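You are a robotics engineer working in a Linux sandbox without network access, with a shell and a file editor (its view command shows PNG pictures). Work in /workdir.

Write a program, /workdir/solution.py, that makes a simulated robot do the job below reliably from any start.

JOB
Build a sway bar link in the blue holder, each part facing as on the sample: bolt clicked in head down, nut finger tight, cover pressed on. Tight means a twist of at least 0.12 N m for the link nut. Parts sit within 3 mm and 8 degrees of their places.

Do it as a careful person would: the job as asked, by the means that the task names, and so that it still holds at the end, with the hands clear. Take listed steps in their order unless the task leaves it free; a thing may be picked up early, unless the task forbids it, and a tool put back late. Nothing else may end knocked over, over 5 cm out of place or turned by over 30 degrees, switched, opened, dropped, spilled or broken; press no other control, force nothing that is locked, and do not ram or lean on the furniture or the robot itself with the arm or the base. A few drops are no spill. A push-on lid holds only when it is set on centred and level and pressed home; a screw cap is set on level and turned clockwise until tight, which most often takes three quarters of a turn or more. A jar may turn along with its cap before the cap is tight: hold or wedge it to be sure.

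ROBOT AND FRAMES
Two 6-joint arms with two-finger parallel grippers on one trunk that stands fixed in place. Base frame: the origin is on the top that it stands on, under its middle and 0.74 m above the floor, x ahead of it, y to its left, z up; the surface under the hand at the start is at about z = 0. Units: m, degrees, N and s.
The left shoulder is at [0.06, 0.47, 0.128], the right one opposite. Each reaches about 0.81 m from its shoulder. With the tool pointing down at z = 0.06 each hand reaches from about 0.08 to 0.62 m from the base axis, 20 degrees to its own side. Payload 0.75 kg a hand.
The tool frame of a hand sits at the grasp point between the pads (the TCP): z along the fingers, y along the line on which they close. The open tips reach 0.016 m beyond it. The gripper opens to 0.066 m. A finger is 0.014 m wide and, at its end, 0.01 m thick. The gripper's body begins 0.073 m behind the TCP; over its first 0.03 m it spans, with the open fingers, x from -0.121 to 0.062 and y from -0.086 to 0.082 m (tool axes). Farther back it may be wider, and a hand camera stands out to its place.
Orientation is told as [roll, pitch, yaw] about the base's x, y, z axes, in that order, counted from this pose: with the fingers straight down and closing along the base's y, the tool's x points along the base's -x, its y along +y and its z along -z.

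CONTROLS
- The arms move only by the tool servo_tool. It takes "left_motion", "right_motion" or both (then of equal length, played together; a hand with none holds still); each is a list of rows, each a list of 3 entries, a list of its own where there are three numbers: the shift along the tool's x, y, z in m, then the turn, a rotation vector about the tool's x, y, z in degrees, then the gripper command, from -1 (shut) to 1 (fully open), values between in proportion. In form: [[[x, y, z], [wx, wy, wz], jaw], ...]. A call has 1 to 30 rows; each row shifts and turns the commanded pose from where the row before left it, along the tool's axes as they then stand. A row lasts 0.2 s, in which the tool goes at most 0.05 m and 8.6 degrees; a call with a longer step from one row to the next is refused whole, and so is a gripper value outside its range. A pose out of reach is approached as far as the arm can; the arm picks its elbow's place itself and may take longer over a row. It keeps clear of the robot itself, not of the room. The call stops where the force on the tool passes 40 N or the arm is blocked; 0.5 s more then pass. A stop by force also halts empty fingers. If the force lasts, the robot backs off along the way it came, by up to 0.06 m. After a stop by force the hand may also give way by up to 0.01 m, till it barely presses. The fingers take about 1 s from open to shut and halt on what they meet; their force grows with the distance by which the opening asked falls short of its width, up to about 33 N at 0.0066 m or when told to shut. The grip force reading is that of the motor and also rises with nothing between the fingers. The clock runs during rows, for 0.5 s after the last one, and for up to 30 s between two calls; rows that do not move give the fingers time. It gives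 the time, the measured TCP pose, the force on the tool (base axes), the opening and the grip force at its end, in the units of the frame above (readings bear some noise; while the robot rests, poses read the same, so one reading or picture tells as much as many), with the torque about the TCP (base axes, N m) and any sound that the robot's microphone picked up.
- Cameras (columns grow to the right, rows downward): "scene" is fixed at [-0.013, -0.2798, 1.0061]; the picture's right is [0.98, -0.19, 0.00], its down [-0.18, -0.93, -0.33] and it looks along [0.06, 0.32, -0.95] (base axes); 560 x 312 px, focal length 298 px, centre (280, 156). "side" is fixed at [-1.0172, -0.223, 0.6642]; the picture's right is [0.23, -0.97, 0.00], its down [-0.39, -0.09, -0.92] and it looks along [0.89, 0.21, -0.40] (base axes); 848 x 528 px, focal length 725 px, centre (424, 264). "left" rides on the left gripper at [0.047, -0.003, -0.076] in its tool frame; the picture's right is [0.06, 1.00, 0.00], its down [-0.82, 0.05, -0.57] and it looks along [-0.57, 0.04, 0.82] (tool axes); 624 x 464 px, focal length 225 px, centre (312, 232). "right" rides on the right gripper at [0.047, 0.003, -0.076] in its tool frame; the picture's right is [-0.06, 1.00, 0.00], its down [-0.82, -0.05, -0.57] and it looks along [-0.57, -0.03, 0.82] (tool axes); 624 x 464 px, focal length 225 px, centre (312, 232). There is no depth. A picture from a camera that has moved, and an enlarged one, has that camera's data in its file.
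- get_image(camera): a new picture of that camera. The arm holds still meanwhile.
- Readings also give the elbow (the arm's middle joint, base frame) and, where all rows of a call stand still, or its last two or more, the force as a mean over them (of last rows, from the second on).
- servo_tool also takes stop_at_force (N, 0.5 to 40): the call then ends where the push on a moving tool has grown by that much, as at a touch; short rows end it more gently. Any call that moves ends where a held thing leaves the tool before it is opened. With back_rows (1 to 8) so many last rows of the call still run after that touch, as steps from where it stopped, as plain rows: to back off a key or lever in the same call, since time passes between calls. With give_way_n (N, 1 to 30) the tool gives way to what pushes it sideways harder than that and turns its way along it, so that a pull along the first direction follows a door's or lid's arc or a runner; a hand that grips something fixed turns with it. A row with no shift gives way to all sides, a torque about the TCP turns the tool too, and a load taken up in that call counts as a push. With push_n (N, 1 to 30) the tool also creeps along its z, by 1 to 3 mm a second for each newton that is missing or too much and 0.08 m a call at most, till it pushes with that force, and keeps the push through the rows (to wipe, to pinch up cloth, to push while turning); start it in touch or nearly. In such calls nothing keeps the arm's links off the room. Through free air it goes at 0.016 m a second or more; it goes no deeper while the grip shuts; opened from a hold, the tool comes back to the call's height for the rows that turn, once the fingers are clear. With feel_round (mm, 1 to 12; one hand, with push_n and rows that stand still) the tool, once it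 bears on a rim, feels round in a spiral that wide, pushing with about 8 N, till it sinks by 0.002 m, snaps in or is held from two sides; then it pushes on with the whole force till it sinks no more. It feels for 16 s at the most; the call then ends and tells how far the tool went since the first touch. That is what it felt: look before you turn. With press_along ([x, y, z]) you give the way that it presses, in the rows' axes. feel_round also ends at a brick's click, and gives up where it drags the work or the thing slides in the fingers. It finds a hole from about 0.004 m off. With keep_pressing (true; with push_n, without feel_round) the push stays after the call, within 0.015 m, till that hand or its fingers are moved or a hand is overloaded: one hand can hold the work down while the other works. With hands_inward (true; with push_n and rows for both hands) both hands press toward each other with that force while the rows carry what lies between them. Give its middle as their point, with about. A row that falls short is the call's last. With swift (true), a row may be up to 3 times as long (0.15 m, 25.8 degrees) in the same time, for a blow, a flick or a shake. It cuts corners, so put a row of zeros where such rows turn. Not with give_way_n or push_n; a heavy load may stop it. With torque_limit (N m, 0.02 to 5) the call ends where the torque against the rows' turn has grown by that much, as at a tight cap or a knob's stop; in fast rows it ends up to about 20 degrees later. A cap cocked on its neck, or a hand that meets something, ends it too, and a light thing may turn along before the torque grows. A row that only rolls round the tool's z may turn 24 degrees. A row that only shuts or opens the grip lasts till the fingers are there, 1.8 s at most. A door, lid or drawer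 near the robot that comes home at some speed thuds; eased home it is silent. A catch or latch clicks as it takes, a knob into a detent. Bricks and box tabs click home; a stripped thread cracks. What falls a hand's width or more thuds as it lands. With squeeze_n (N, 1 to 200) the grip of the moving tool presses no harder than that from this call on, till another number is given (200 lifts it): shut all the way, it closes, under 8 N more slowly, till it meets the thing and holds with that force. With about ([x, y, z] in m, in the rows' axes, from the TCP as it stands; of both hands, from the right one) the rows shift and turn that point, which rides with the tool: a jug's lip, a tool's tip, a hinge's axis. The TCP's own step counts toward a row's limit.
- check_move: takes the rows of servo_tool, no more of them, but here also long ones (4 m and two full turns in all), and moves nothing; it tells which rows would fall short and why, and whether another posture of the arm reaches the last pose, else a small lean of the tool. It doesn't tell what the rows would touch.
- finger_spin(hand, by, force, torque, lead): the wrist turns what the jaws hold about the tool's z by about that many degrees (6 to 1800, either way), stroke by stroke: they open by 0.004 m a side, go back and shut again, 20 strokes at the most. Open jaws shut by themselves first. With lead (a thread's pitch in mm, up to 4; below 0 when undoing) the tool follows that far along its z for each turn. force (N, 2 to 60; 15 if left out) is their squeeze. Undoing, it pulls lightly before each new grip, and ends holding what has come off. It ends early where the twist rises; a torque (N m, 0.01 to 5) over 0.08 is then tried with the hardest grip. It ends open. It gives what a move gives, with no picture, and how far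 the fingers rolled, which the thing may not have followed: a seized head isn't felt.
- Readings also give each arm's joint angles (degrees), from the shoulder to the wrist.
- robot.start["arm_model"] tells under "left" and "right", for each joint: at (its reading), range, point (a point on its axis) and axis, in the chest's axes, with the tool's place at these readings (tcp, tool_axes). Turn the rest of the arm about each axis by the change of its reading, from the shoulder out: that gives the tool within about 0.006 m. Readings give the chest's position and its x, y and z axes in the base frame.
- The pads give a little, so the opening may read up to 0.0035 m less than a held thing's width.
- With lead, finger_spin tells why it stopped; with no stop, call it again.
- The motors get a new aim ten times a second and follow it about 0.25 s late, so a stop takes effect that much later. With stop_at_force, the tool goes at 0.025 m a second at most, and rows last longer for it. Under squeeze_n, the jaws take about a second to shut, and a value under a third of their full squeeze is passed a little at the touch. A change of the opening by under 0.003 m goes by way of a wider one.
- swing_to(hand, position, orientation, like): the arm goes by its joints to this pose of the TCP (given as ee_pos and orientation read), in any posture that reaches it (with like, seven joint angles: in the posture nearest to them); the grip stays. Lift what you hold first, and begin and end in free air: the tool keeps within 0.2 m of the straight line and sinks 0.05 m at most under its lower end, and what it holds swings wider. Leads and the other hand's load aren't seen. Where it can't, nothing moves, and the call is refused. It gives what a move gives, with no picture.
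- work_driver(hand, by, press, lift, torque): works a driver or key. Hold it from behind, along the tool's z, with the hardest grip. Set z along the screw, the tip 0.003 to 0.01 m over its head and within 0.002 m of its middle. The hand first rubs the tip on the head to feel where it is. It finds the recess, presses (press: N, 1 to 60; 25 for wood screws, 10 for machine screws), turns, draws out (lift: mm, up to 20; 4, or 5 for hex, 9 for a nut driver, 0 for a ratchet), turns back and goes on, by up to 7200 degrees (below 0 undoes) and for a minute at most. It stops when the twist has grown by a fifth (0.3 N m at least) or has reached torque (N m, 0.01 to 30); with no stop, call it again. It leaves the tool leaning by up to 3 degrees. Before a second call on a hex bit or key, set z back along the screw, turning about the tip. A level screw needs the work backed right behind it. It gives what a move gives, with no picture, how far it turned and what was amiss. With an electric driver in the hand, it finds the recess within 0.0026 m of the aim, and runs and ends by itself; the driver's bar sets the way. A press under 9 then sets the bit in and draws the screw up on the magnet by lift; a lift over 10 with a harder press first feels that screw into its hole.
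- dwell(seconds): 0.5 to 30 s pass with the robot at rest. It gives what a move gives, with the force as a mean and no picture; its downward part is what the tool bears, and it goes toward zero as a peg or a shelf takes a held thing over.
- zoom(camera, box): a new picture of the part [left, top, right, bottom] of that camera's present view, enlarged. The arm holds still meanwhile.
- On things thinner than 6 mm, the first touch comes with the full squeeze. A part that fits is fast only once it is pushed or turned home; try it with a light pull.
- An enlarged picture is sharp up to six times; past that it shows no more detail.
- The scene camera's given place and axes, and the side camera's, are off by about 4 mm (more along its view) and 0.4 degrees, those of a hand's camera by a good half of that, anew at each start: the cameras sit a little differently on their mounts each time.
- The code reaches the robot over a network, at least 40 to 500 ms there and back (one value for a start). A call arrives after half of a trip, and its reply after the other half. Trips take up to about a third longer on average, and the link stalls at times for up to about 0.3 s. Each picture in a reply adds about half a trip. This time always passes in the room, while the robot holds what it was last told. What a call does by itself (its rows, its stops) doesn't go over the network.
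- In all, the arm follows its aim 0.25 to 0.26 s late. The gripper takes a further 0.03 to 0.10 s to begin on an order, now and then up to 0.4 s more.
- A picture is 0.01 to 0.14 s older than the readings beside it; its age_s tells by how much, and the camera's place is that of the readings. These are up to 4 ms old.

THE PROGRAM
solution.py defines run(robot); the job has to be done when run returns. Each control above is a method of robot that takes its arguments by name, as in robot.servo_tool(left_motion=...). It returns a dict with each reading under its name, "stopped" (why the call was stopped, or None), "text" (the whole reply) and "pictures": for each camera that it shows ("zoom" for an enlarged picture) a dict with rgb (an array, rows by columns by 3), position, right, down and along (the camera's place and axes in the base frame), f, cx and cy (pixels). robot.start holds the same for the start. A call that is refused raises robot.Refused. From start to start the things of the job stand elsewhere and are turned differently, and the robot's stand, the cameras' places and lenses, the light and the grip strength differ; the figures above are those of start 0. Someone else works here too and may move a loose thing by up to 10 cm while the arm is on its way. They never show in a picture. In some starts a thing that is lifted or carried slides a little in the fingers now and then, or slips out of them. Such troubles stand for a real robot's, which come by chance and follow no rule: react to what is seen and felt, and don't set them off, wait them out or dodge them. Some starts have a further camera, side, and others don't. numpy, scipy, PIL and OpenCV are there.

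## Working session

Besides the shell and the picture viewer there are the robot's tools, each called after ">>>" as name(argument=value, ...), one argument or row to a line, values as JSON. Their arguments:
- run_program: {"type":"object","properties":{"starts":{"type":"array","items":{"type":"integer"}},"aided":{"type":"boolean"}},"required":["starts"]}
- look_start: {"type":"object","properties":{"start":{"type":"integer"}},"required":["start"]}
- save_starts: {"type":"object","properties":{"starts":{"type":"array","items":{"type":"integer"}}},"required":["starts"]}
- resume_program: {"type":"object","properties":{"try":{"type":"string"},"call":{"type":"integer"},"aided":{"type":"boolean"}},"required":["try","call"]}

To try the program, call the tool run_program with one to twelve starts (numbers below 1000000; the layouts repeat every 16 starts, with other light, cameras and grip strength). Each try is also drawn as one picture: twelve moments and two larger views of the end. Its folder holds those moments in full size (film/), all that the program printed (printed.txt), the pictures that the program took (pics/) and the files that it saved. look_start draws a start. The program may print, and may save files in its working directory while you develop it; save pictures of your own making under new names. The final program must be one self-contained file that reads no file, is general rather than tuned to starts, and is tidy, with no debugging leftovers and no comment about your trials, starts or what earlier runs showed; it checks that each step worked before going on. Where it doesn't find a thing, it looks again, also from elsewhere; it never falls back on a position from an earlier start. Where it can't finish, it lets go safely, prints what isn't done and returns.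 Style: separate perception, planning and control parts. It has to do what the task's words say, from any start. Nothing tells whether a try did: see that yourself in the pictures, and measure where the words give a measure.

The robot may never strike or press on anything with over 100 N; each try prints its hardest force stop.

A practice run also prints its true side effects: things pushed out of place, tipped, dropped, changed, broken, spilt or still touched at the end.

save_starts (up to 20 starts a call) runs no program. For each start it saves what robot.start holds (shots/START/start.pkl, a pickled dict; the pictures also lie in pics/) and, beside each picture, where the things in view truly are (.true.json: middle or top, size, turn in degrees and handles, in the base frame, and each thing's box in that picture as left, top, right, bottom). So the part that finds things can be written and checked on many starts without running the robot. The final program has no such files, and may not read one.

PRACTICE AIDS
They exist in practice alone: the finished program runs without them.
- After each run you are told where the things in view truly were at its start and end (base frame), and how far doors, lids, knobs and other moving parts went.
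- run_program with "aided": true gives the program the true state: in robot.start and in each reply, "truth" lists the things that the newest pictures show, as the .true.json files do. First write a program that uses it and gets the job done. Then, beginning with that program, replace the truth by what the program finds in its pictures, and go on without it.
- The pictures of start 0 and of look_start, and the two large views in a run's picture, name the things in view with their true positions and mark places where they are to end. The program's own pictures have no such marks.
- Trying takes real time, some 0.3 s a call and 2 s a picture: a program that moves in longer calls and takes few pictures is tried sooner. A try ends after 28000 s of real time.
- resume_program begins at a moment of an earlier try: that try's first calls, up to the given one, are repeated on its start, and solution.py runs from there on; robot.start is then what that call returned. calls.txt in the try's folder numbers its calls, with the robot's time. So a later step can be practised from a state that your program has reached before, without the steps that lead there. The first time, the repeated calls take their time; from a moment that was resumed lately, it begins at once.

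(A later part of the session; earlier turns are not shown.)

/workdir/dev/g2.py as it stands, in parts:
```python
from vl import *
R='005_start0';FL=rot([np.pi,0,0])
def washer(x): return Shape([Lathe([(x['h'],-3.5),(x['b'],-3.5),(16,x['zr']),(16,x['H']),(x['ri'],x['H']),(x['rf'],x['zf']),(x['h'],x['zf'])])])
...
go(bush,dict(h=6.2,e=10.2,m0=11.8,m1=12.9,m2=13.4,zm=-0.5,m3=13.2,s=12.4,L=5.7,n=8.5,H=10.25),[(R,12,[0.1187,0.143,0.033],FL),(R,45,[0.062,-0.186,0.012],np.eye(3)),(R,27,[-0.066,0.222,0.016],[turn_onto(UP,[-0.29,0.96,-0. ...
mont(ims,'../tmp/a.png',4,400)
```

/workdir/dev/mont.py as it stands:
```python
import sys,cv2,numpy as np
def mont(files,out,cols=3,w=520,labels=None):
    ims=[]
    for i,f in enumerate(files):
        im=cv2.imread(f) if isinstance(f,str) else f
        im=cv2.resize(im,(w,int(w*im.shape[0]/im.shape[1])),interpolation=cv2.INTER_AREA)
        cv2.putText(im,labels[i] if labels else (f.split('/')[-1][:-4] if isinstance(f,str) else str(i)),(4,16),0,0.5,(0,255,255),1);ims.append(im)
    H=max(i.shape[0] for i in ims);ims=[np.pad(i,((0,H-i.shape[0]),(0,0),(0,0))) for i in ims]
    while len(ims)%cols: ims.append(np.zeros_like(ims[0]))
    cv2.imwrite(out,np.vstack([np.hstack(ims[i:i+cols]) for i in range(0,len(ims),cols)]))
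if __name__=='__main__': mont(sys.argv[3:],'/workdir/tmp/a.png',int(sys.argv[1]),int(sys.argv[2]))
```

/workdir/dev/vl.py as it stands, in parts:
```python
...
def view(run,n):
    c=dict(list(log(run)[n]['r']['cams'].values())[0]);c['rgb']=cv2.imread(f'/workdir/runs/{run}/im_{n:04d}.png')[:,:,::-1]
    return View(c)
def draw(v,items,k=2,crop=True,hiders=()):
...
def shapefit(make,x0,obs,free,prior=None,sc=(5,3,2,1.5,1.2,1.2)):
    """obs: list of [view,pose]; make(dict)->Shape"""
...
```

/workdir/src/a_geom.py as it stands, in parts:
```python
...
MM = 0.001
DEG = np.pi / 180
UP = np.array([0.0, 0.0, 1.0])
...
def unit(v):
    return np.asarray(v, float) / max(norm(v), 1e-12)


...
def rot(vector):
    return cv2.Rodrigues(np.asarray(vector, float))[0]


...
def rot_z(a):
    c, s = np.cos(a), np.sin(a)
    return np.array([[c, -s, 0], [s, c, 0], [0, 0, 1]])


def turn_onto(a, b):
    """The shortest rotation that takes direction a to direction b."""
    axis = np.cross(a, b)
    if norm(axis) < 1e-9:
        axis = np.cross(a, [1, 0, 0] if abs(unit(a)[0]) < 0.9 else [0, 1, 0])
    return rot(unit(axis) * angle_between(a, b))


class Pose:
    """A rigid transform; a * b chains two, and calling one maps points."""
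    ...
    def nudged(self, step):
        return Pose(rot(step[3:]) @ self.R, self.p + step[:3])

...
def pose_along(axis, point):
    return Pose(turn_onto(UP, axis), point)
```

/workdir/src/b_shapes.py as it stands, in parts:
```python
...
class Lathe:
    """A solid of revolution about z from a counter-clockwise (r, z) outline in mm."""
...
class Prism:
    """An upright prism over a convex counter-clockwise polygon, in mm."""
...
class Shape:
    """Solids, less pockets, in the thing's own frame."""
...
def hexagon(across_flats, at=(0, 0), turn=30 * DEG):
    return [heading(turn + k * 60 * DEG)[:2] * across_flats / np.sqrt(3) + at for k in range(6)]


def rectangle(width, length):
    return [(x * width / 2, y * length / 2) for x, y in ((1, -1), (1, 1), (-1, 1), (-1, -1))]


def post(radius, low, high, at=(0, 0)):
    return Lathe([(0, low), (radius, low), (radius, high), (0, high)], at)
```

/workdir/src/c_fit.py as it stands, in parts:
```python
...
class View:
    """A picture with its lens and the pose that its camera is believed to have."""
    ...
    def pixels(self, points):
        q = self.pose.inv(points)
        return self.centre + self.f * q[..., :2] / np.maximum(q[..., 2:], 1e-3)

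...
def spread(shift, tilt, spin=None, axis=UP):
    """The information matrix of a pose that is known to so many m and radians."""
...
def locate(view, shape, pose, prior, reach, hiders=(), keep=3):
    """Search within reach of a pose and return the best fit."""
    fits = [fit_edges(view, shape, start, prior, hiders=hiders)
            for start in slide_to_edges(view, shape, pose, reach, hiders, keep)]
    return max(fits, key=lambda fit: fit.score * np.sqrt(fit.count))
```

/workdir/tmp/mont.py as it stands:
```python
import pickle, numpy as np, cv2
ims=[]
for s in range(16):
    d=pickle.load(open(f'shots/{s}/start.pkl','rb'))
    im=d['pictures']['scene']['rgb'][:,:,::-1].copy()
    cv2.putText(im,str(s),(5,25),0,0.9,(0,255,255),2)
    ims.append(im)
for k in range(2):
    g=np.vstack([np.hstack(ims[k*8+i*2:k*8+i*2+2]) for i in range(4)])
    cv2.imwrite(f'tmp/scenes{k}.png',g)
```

View /workdir/tmp/a.png

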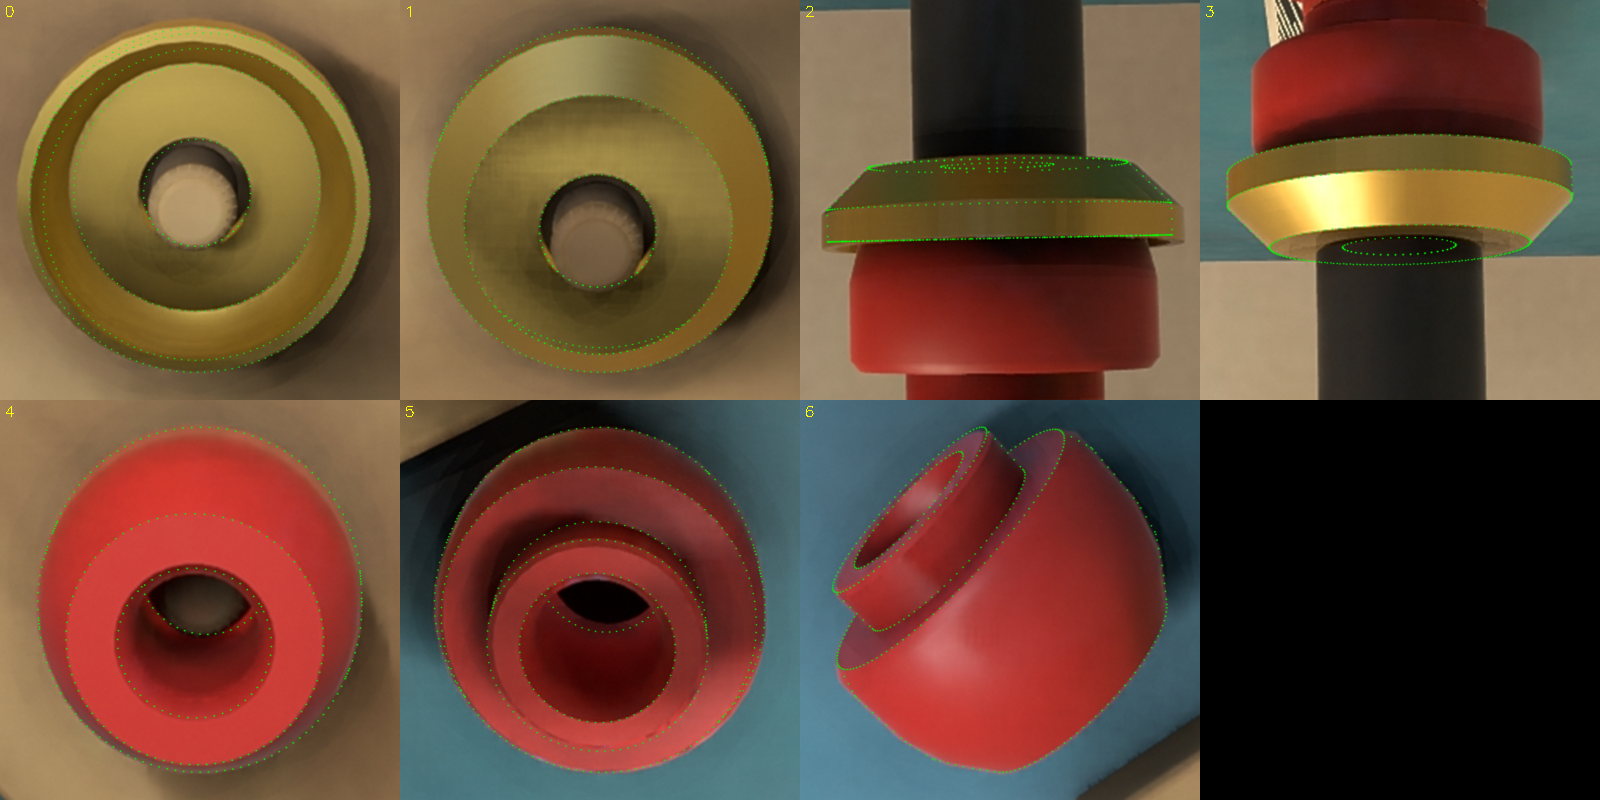

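```bash
cd /workdir/dev; cat >> vl.py <<'E'
def heat(v,po,rmax,z0,z1,st=0.1,rmin=3):
    a=np.linspace(0,2*np.pi,90,endpoint=False);rs=np.arange(rmin,rmax,st);zs=np.arange(z0,z1,st)
    b=cv2.GaussianBlur(v.tone,(0,0),0.8);gx,gy=(cv2.Sobel(b,cv2.CV_32F,*d)/8 for d in ((1,0),(0,1)));g=np.sqrt((gx**2+gy**2).sum(2));g=(g/(g+0.3)).astype(np.float32)
    H=[]
    for z in zs:
        P=np.stack([rs[:,None]*np.cos(a),rs[:,None]*np.sin(a),np.full((len(rs),len(a)),z)],-1)*MM
        uv=(v.pixels(po(P))-0.5).astype(np.float32);H.append(cv2.remap(g,uv[...,0],uv[...,1],cv2.INTER_LINEAR).mean(1))
    H=np.array(H);pk=np.argwhere(H==cv2.dilate(H,np.ones((9,7))));pk=pk[np.argsort(-H[pk[:,0],pk[:,1]])][:10]
    return H,[(round(float(rs[j]),2),round(float(zs[i]),2),round(float(H[i,j]),2)) for i,j in pk]
E
cat > g3.py <<'E'
from vl import *
R='005_start0'
for n,p,ax,rm,z in [(17,[59.6,125,22.7],[-2.5,0.5,57],17,6),(22,[-19.92,168.88,21.64],[2.91,-0.72,-57.22],17,6),(12,[118.6,143.12,34.73],[2.3,1,-57],14.5,13),(45,[62.53,-186.81,13.42],[0,2,57],14.5,13),(52,[100.93,-35.58,39.75],[-1.27,2.24,57.24],9,30)]:
    v=view(R,n);po=pose_along(unit(ax),np.array(p)*MM);best=None
    from scipy.optimize import minimize
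    def f(x):
        q=po.nudged(np.r_[po.R[:,:2]@x[:2]*MM,po.R[:,:2]@x[2:]*DEG*4]);return -sum(k[2] for k in heat(v,q,rm,-z,z,0.2)[1][:4])
    r=minimize(f,np.zeros(4),method='Nelder-Mead',options=dict(initial_simplex=np.vstack([np.zeros(4),np.eye(4)*0.3]),maxfev=70))
    x=r.x;q=po.nudged(np.r_[po.R[:,:2]@x[:2]*MM,po.R[:,:2]@x[2:]*DEG*4])
    print(n,q.p*1000,q.axis*57.3,heat(v,q,rm,-z,z,0.07)[1][:8])
E
time python3 g3.py; python3 - <<'E'
from vl import *
R='005_start0'
mont([view(R,27).rgb[100:350,220:470,::-1].repeat(3,0).repeat(3,1),view(R,6).rgb[100:300,250:450,::-1].repeat(4,0).repeat(4,1)],'../tmp/a.png',2,750)
E
```

```text
17 [ 58.98 125.24  22.67] [-2.03 -0.78 57.26] [(5.31, -1.66, 0.82), (4.12, 2.19, 0.8), (12.24, -1.1, 0.8), (16.58, 3.73, 0.77), (15.25, 3.87, 0.75), (4.96, -0.33, 0.66), (3.28, 4.01, 0.62), (15.67, 5.83, 0.6)]
22 [-20.01 168.4   21.64] [  2.55  -0.68 -57.24] [(5.38, -2.36, 0.81), (4.19, -5.86, 0.75), (16.16, 1.7, 0.74), (4.96, -3.9, 0.68), (4.68, -4.67, 0.67), (12.24, -2.15, 0.6), (3.0, 5.34, 0.56), (3.98, 2.26, 0.55)]
12 [118.39 143.28  34.72] [  3.46   0.95 -57.19] [(6.22, -11.67, 0.75), (3.07, 0.02, 0.74), (10.0, -11.67, 0.67), (4.96, -9.78, 0.66), (3.56, -1.73, 0.64), (13.43, -3.27, 0.63), (3.14, -3.13, 0.63), (4.05, -3.62, 0.62)]
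45 [  62.47 -186.52   13.41] [ 0.03  1.9  57.27] [(6.15, 10.17, 0.77), (12.94, 6.32, 0.72), (13.71, 4.43, 0.67), (4.68, -6.77, 0.65), (8.74, 9.68, 0.64), (3.91, -4.67, 0.62), (8.32, 10.59, 0.59), (5.1, 8.42, 0.59)]
52 [101.18 -35.63  39.76] [-0.27  2.05 57.26] [(5.17, 25.72, 0.82), (7.69, 26.0, 0.76), (5.94, 26.63, 0.65), (6.29, 28.87, 0.6), (6.43, 22.92, 0.56), (6.01, 23.69, 0.5), (7.76, 20.4, 0.48), (7.34, -28.11, 0.47)]
real	0m33.158s
user	0m29.510s
sys	0m3.824s
```

View /workdir/tmp/a.png

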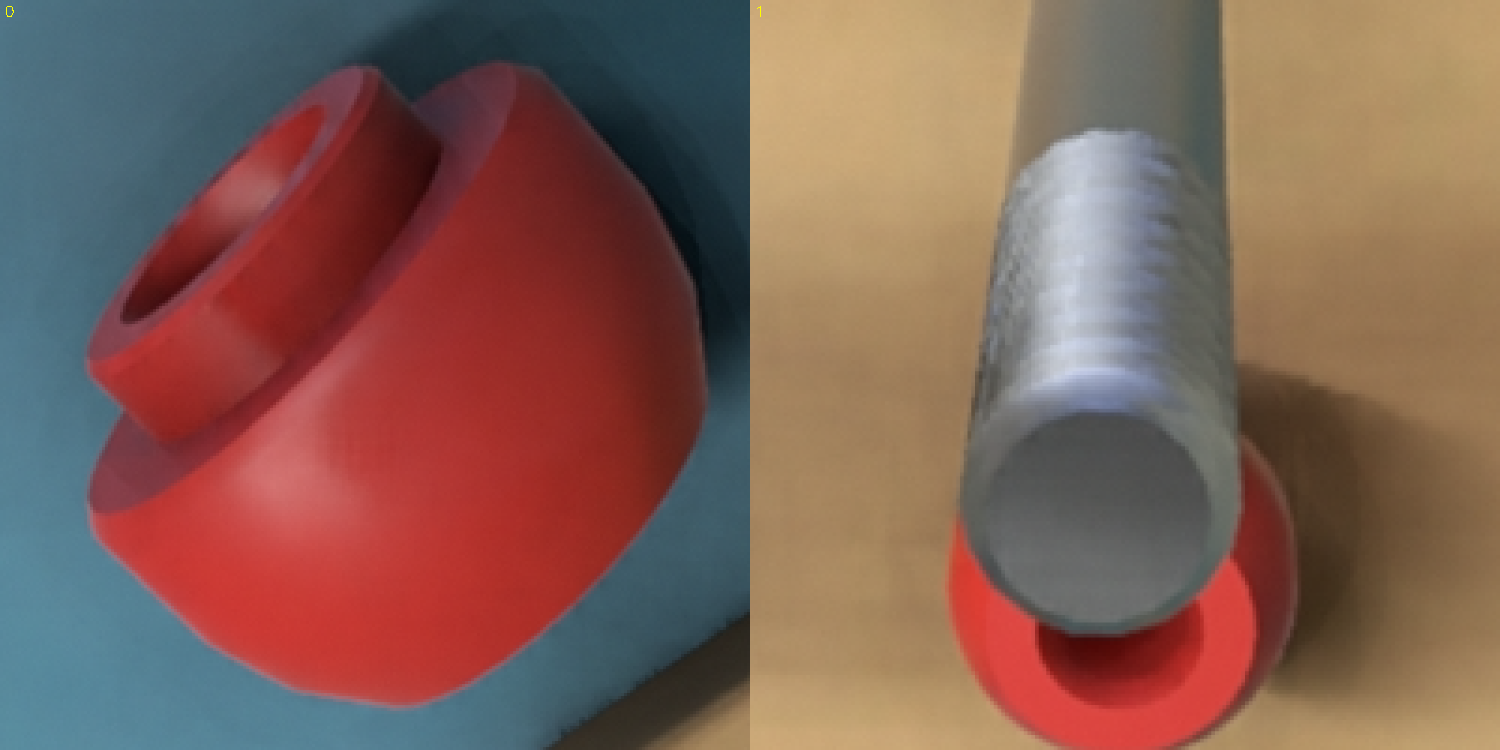

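```bash
cd /workdir/dev; cat > g2.py <<'E'
from vl import *
R='005_start0';FL=rot([np.pi,0,0])
def washer(x): return Shape([Lathe([(x['h'],-3.5),(x['b'],-3.5),(16,x['zr']),(16,x['H']),(x['ri'],x['H']),(x['rf'],x['zf']),(x['h'],x['zf'])])])
def bush(x): return Shape([Lathe([(x['h'],-10.25),(x['e'],-10.25),(x['m1'],x['z1']),(13.5,x['z2']),(x['m3'],x['z3']),(x['s'],x['L']),(x['n'],x['L']),(x['n'],x['H']-0.5),(x['n2'],x['H']),(x['h2'],x['H'])],crease=48*DEG)])
ims=[]
def go(make,x,L,free,sc=(3,2,1.5,1.2,1.2)):
    obs=[]
    for R,n,X,Rm in L:
        v=view(R,n);t=time.time()
        fs=[locate(v,make(x),Pose(r,X),spread(0.01,1*DEG,20*DEG),0.006) for r in (Rm if isinstance(Rm,list) else [Rm])];f=max(fs,key=lambda f:f.score);obs.append([v,f.pose]);print(n,f.score,(f.pose.p-X)*1000,f.pose.axis,time.time()-t)
    x=shapefit(make,x,obs,free,sc=sc)
    for v,po in obs: ims.append(draw(v,[(make(x),po)],3));print('   ',po.p*1000,po.axis*57.3)
S='005_start7'
go(washer,dict(h=5.25,b=12.1,zr=0.5,H=3.5,ri=14.7,rf=11.8,zf=-1.4),[(R,17,[0.058,0.125,0.026],turn_onto(UP,[-2,-0.8,57])),(R,22,[-0.02,0.169,0.021],turn_onto(UP,[2.5,-0.7,-57]))],['h','b','zr','H','ri','rf','zf'])
go(bush,dict(h=6.2,h2=6.1,e=10,m1=12.8,z1=-6,z2=-2,m3=13.3,z3=4.3,s=12.6,L=5.75,n=8.6,n2=8.2,H=10.25),[(R,12,[0.1184,0.143,0.033],turn_onto(UP,[3,1,-57])),(R,45,[0.062,-0.186,0.014],turn_onto(UP,[0,1.9,57])),(R,27,[-0.066,0.222,0.016],[turn_onto(UP,[-0.29,0.96,-0.02])])],['h','h2','e','m1','z1','z2','m3','z3','s','L','n','n2','H'],sc=(5,4,3,2,1.5,1.2,1.2))
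mont(ims,'../tmp/a.png',3,500)
E
python3 g2.py
```

```text
17 0.7142356480931668 [0.35 1.52 0.76] [-0.05 -0.    1.  ] 0.12801623344421387
22 0.6448461174131914 [ 0.07 -0.14  0.62] [ 0.05 -0.02 -1.  ] 0.2117300033569336
{'h': (5.26, 0.01), 'b': (12.1, 0.02), 'zr': (0.35, 0.07), 'H': (3.05, 0.1), 'ri': (14.78, 0.01), 'rf': (11.83, 0.01), 'zf': (-1.87, 0.1)} score 0.7112958509422311
    [ 58.37 126.43  26.94] [-2.85  0.01 57.23]
    [-19.92 168.92  21.67] [  2.93  -0.55 -57.22]
12 0.5326660194019969 [0.09 0.18 2.17] [ 0.05  0.02 -1.  ] 0.14284563064575195
45 0.5431883480846692 [ 0.36 -1.01  1.48] [-0.01  0.01  1.  ] 0.22434210777282715
27 0.509326181249656 [ 0.02 -0.97  0.7 ] [-0.29  0.96 -0.03] 0.21140551567077637
{'h': (6.37, 0.02), 'h2': (6.09, 0.02), 'e': (10.21, 0.03), 'm1': (12.73, 0.06), 'z1': (-6.23, 0.14), 'z2': (-2.84, 0.15), 'm3': (13.5, 0.03), 'z3': (3.85, 0.1), 's': (12.7, 0.03), 'L': (5.15, 0.04), 'n': (8.63, 0.02), 'n2': (8.17, 0.07), 'H': (9.49, 0.05)} score 0.6601031475944615
    [118.86 142.92  34.08] [  2.56   1.08 -57.23]
    [  62.49 -186.77   15.18] [-0.59  1.03 57.29]
    [-65.91 222.19  18.35] [-16.93  54.71  -1.88]
```

View /workdir/tmp/a.png

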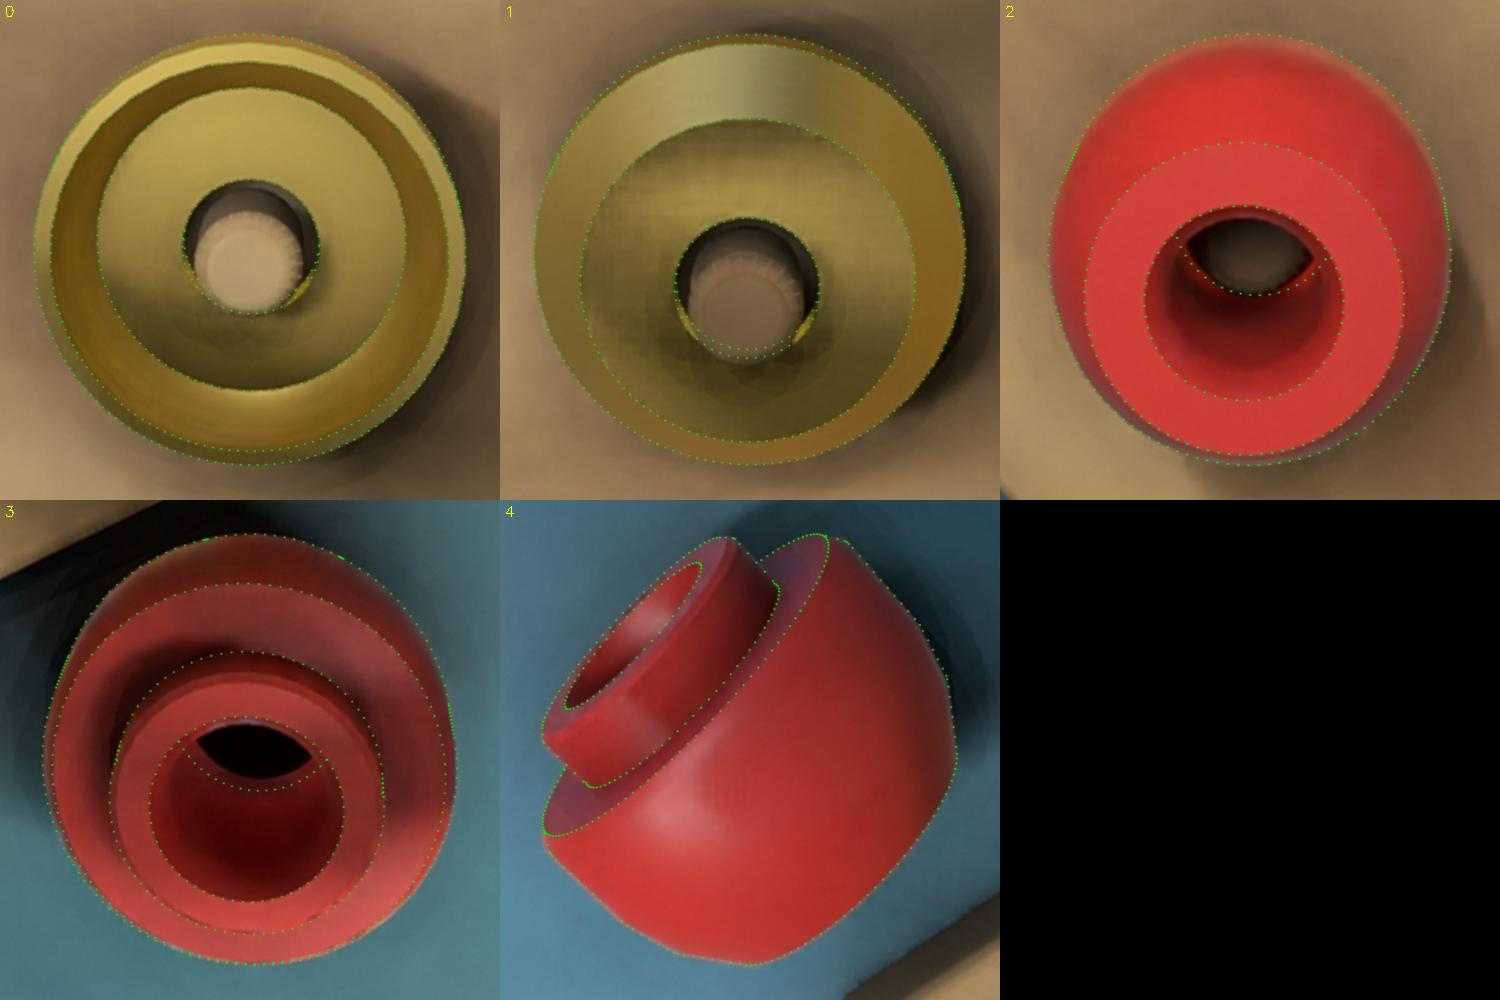

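```bash
cd /workdir/dev; cat > g4.py <<'E'
from vl import *
R='005_start0'
def holder(x):
    S=[Prism(rectangle(x['W'],x['L']),0,8),post(x['rb'],7.5,x['zb'])]
    for s in (-1,1): S+=[post(x['rw'],7.5,9.3,(0,s*x['ys'])),Prism(hexagon(x['sf'],(0,s*x['ys']),0),9,x['zs'])]
    return Shape(S,[Prism(hexagon(x['af'],turn=0),x['zf'],x['zb'],skin=-0.05*MM)])
def pv(run,n):
    c=json.load(open(f'/workdir/runs/{run}/pics/{n}.json'));c['rgb']=cv2.imread(f'/workdir/runs/{run}/pics/{n}.png')[:,:,::-1];return View(c)
x=dict(W=60,L=100,rb=12,zb=28,rw=7,ys=37,sf=10,zs=13,af=17,zf=22)
vs=[view(R,56),view(R,54),pv('002_start0','003_zoom'),pv('003_start0','062_zoom')]
obs=[]
for v in vs:
    fs=[locate(v,holder(x),Pose(rot_z(a*DEG),[0.08,-0.055,0]),spread(0.01,1.5*DEG,10*DEG),0.025) for a in range(-20,10,5)];f=max(fs,key=lambda f:f.score);obs.append([v,f.pose]);print(f.score,f.pose.p*1000,f.pose.yaw/DEG,f.pose.axis*57)
x=shapefit(holder,x,obs,['W','L','rb','zb','rw','sf','zs','af','zf'],sc=(10,8,6,5,4,3,2,1.5,1.2,1.2))
ims=[]
for v,po in obs: ims.append(draw(v,[(holder(x),po)],3));print('   ',po.p*1000,po.axis*57.3,po.yaw/DEG)
mont(ims,'../tmp/a.png',2,700)
E
python3 g4.py
```

```text
0.21139640729846107 [ 75.59 -57.23  -3.92] -16.738442496203316 [-0.41  0.62 57.  ]
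0.2958720044974075 [ 74.97 -57.35  -1.33] -4.573922668013327 [ 0.14  1.07 56.99]
0.2891321452900119 [ 79.83 -51.77  -2.22] -0.053846777992084406 [-1.05  0.06 56.99]
0.41975179951155644 [ 59.61 -49.02   7.53] -0.0021067300622082475 [ 0.81 -0.57 56.99]
{'W': (63.37, 0.1), 'L': (99.27, 0.18), 'rb': (11.45, 0.02), 'zb': (25.5, 0.13), 'rw': (6.28, 0.03), 'sf': (10.64, 0.04), 'zs': (13.26, 0.11), 'af': (16.32, 0.03), 'zf': (19.76, 0.12)} score 0.3711061984100796
    [ 77.91 -55.32   4.31] [-7.95 -0.74 56.74] -16.078607148682597
    [ 73.95 -56.04   7.49] [-0.01  1.59 57.28] -2.843029684765259
    [ 81.93 -52.58  -1.5 ] [-2.72 -1.02 57.23] 1.5693952281136405
    [ 58.77 -57.45  59.68] [ 0.19 -2.22 57.26] 0.21082799421800683
```

View /workdir/tmp/a.png

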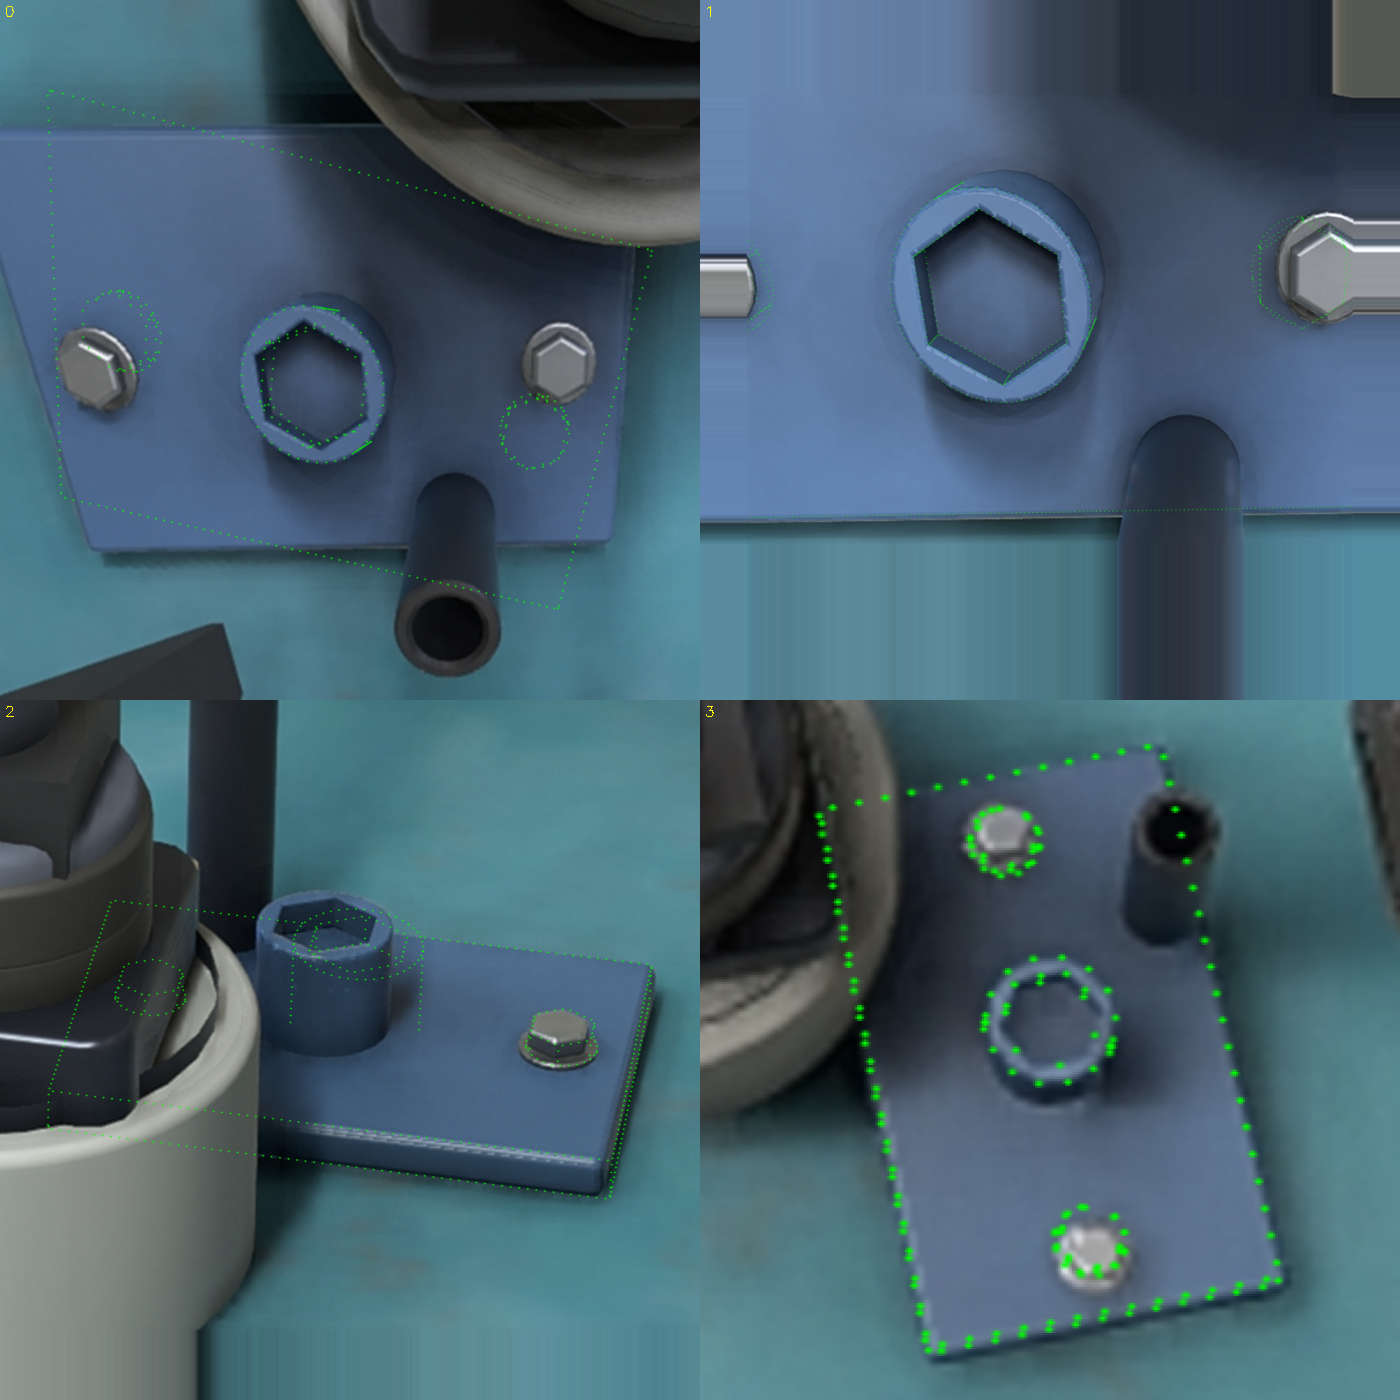

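```bash
cd /workdir/dev; sed -i "s/^x=dict(W=60.*/x=dict(W=70,L=110,rb=12.3,zb=29,rw=7,ys=42,sf=10,zs=13.5,af=17.4,zf=23)/; s/range(-20,10,5)/(-3,0,3)/; s/\['W','L','rb'/['W','ys','rb'/; s/sc=(10,8,6,5,4,3/sc=(6,5,4,3/; s/'..\/tmp\/a.png',2,700/'..\/tmp\/a.png',2,600/" g4.py; python3 g4.py
```

```text
0.44231292930038996 [ 75.44 -57.19  -3.21] -3.1005304526330684 [-0.41  0.98 56.99]
0.4502910046676363 [ 75.57 -57.33  -4.84] -3.0782736142363243 [-0.25 -0.23 57.  ]
0.4031665417996667 [ 84.04 -46.53  -3.93] 0.0520970805296332 [-0.61  0.38 57.  ]
0.6088618683621598 [ 65.18 -38.29 -24.68] -0.021827203963466893 [-0.03 -0.47 57.  ]
{'W': (69.8, 0.08), 'ys': (42.5, 0.05), 'rb': (11.99, 0.02), 'zb': (29.28, 0.08), 'rw': (6.92, 0.03), 'sf': (9.95, 0.04), 'zs': (14.0, 0.1), 'af': (17.13, 0.03), 'zf': (23.09, 0.09)} score 0.532212369966101
    [ 75.37 -57.18  -3.09] [-0.64  1.11 57.29] -3.0306293778419953
    [ 75.46 -57.65  -3.  ] [-0.7   1.47 57.28] -2.9848403184904293
    [ 84.3  -46.47  -4.13] [-0.97  0.26 57.29] -0.007768878069563314
    [ 66.17 -34.88 -37.36] [-0.33 -1.93 57.27] 0.1405230344030995
```

View /workdir/tmp/a.png

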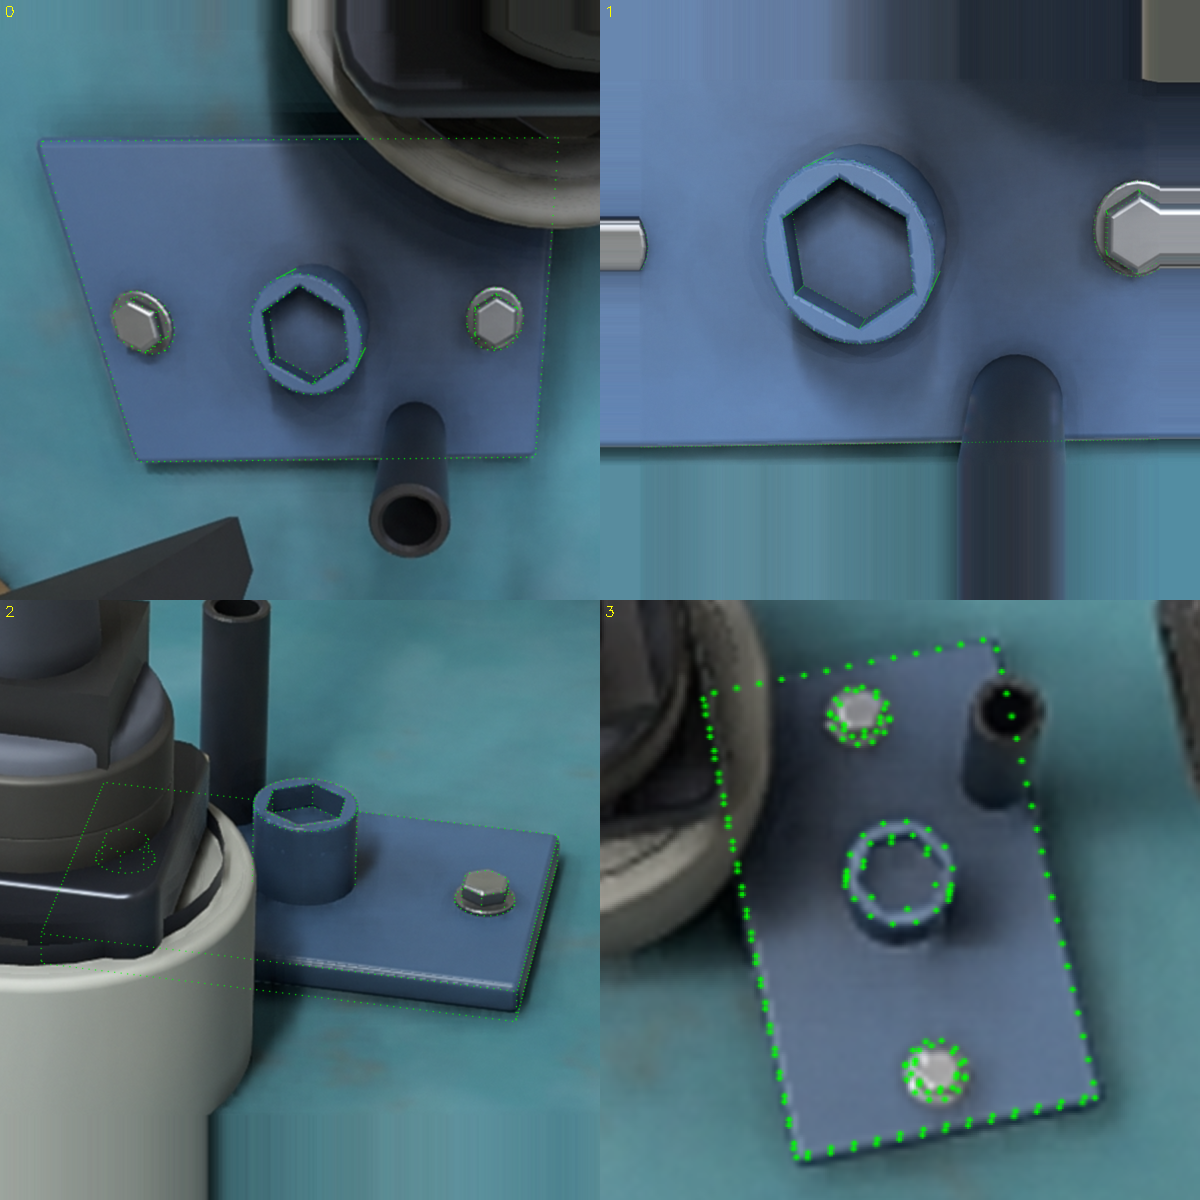

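```bash
cd /workdir/dev; cat >> vl.py <<'E'
def pv(run,n):
    c=json.load(open(f'/workdir/runs/{run}/pics/{n}.json'));c['rgb']=cv2.imread(f'/workdir/runs/{run}/pics/{n}.png')[:,:,::-1];return View(c)
def truth(s):
    T={}
    for f in glob.glob(f'/workdir/shots/{s%16}/pics/*.true.json'):
        for t in json.load(open(f))['things']: T[(t['name'],tuple(t['centre']))]=t
    return list(T.values())
E
cat > g5.py <<'E'
from vl import *
def board(x):
    S=[Prism([(x['x1'],-x['y']),(x['x1'],x['y']),(x['x0'],x['y']),(x['x0'],-x['y'])],0,9)]
    S+=[Lathe([(0,9),(x['rc'],9),(x['rc'],x['zc']),(x['ri'],x['zc']),(x['ri'],9.5),(0,9.5)],(-30,65))]
    S+=[Lathe([(0,9),(x['rp'],9),(x['rp'],x['zp']),(x['rq'],x['zp']),(x['rq'],x['zq']),(0,x['zq'])],(-30,0))]
    S+=[Lathe([(0,9),(x['rp'],9),(x['rp'],x['zp']),(x['rq'],x['zp']),(x['rq'],x['zs']),(0,x['zs'])],(35,-65))]
    S+=[Lathe([(10,19),(13.5,24),(13.5,33),(10,39.5),(6,39.5),(6,19)],(35,65)),Lathe([(5.25,19),(12.1,19),(16,23),(16,26),(14.7,26),(11.8,21),(5.25,21)],(35,0)),Lathe([(16,14),(16,17),(12.1,21),(5.25,21),(5.25,19),(11.8,19),(14.7,14)],(-30,-65))]
    return Shape(S)
x=dict(x0=-65,x1=65,y=100,rc=13.5,ri=10.5,zc=34,rp=7.5,zp=19,rq=4.2,zq=34,zs=26)
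vs=[pv('002_start0','004_zoom'),pv('003_start0','062_zoom'),view('005_start0',6),view('005_start0',16),view('004_start0',102)]
obs=[]
for v in vs:
    fs=[locate(v,board(x),Pose(rot_z(a*DEG),[0.048,0.158,0]),spread(0.01,1.5*DEG,10*DEG),0.025) for a in (-73,-76)];f=max(fs,key=lambda f:f.score);obs.append([v,f.pose]);print(f.score,f.pose.p*1000,f.pose.yaw/DEG,f.pose.axis*57)
x=shapefit(board,x,obs,list(x),sc=(10,8,6,5,4,3,2,1.5,1.2,1.2))
ims=[]
for v,po in obs: ims.append(draw(v,[(board(x),po)],3));print('   ',po.p*1000,po.axis*57.3,po.yaw/DEG)
mont(ims,'../tmp/a.png',3,520)
E
python3 g5.py
```

```text
0.3763901645621136 [ 48.16 158.52   4.7 ] -72.82901650387866 [-0.2  -0.11 57.  ]
0.4502312550583868 [ 39.99 161.84   0.89] -72.77894857950886 [ 0.13 -0.07 57.  ]
0.3218262757771578 [ 63.69 161.2    1.4 ] -76.70030218196567 [-3.07  1.05 56.91]
0.33140166516182007 [ 52.2  158.97   1.74] -77.50280860993966 [-0.26  0.75 56.99]
0.4359381095074686 [ 54.59 154.8   20.18] -75.90841067186342 [-0.94  1.05 56.98]
{'x0': (-69.57, 0.07), 'x1': (69.4, 0.06), 'y': (104.1, 0.07), 'rc': (13.86, 0.04), 'ri': (9.67, 0.05), 'zc': (33.63, 0.09), 'rp': (7.56, 0.05), 'zp': (18.72, 0.1), 'rq': (4.07, 0.06), 'zq': (33.12, 0.21), 'zs': (25.05, 0.17)} score 0.5532988718931757
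    [ 47.4  158.16   5.29] [-0.08 -0.   57.3 ] -72.83529589541473
    [ 39.62 161.98   0.52] [ 0.5 -0.1 57.3] -72.46958444063806
    [ 58.99 163.98   2.07] [ 1.31 -0.41 57.28] -78.79492807362443
    [ 52.26 159.33   0.49] [-3.06  0.08 57.22] -77.60976429335449
    [ 57.31 149.12   6.8 ] [-2.9   0.78 57.22] -75.78560100358798
```

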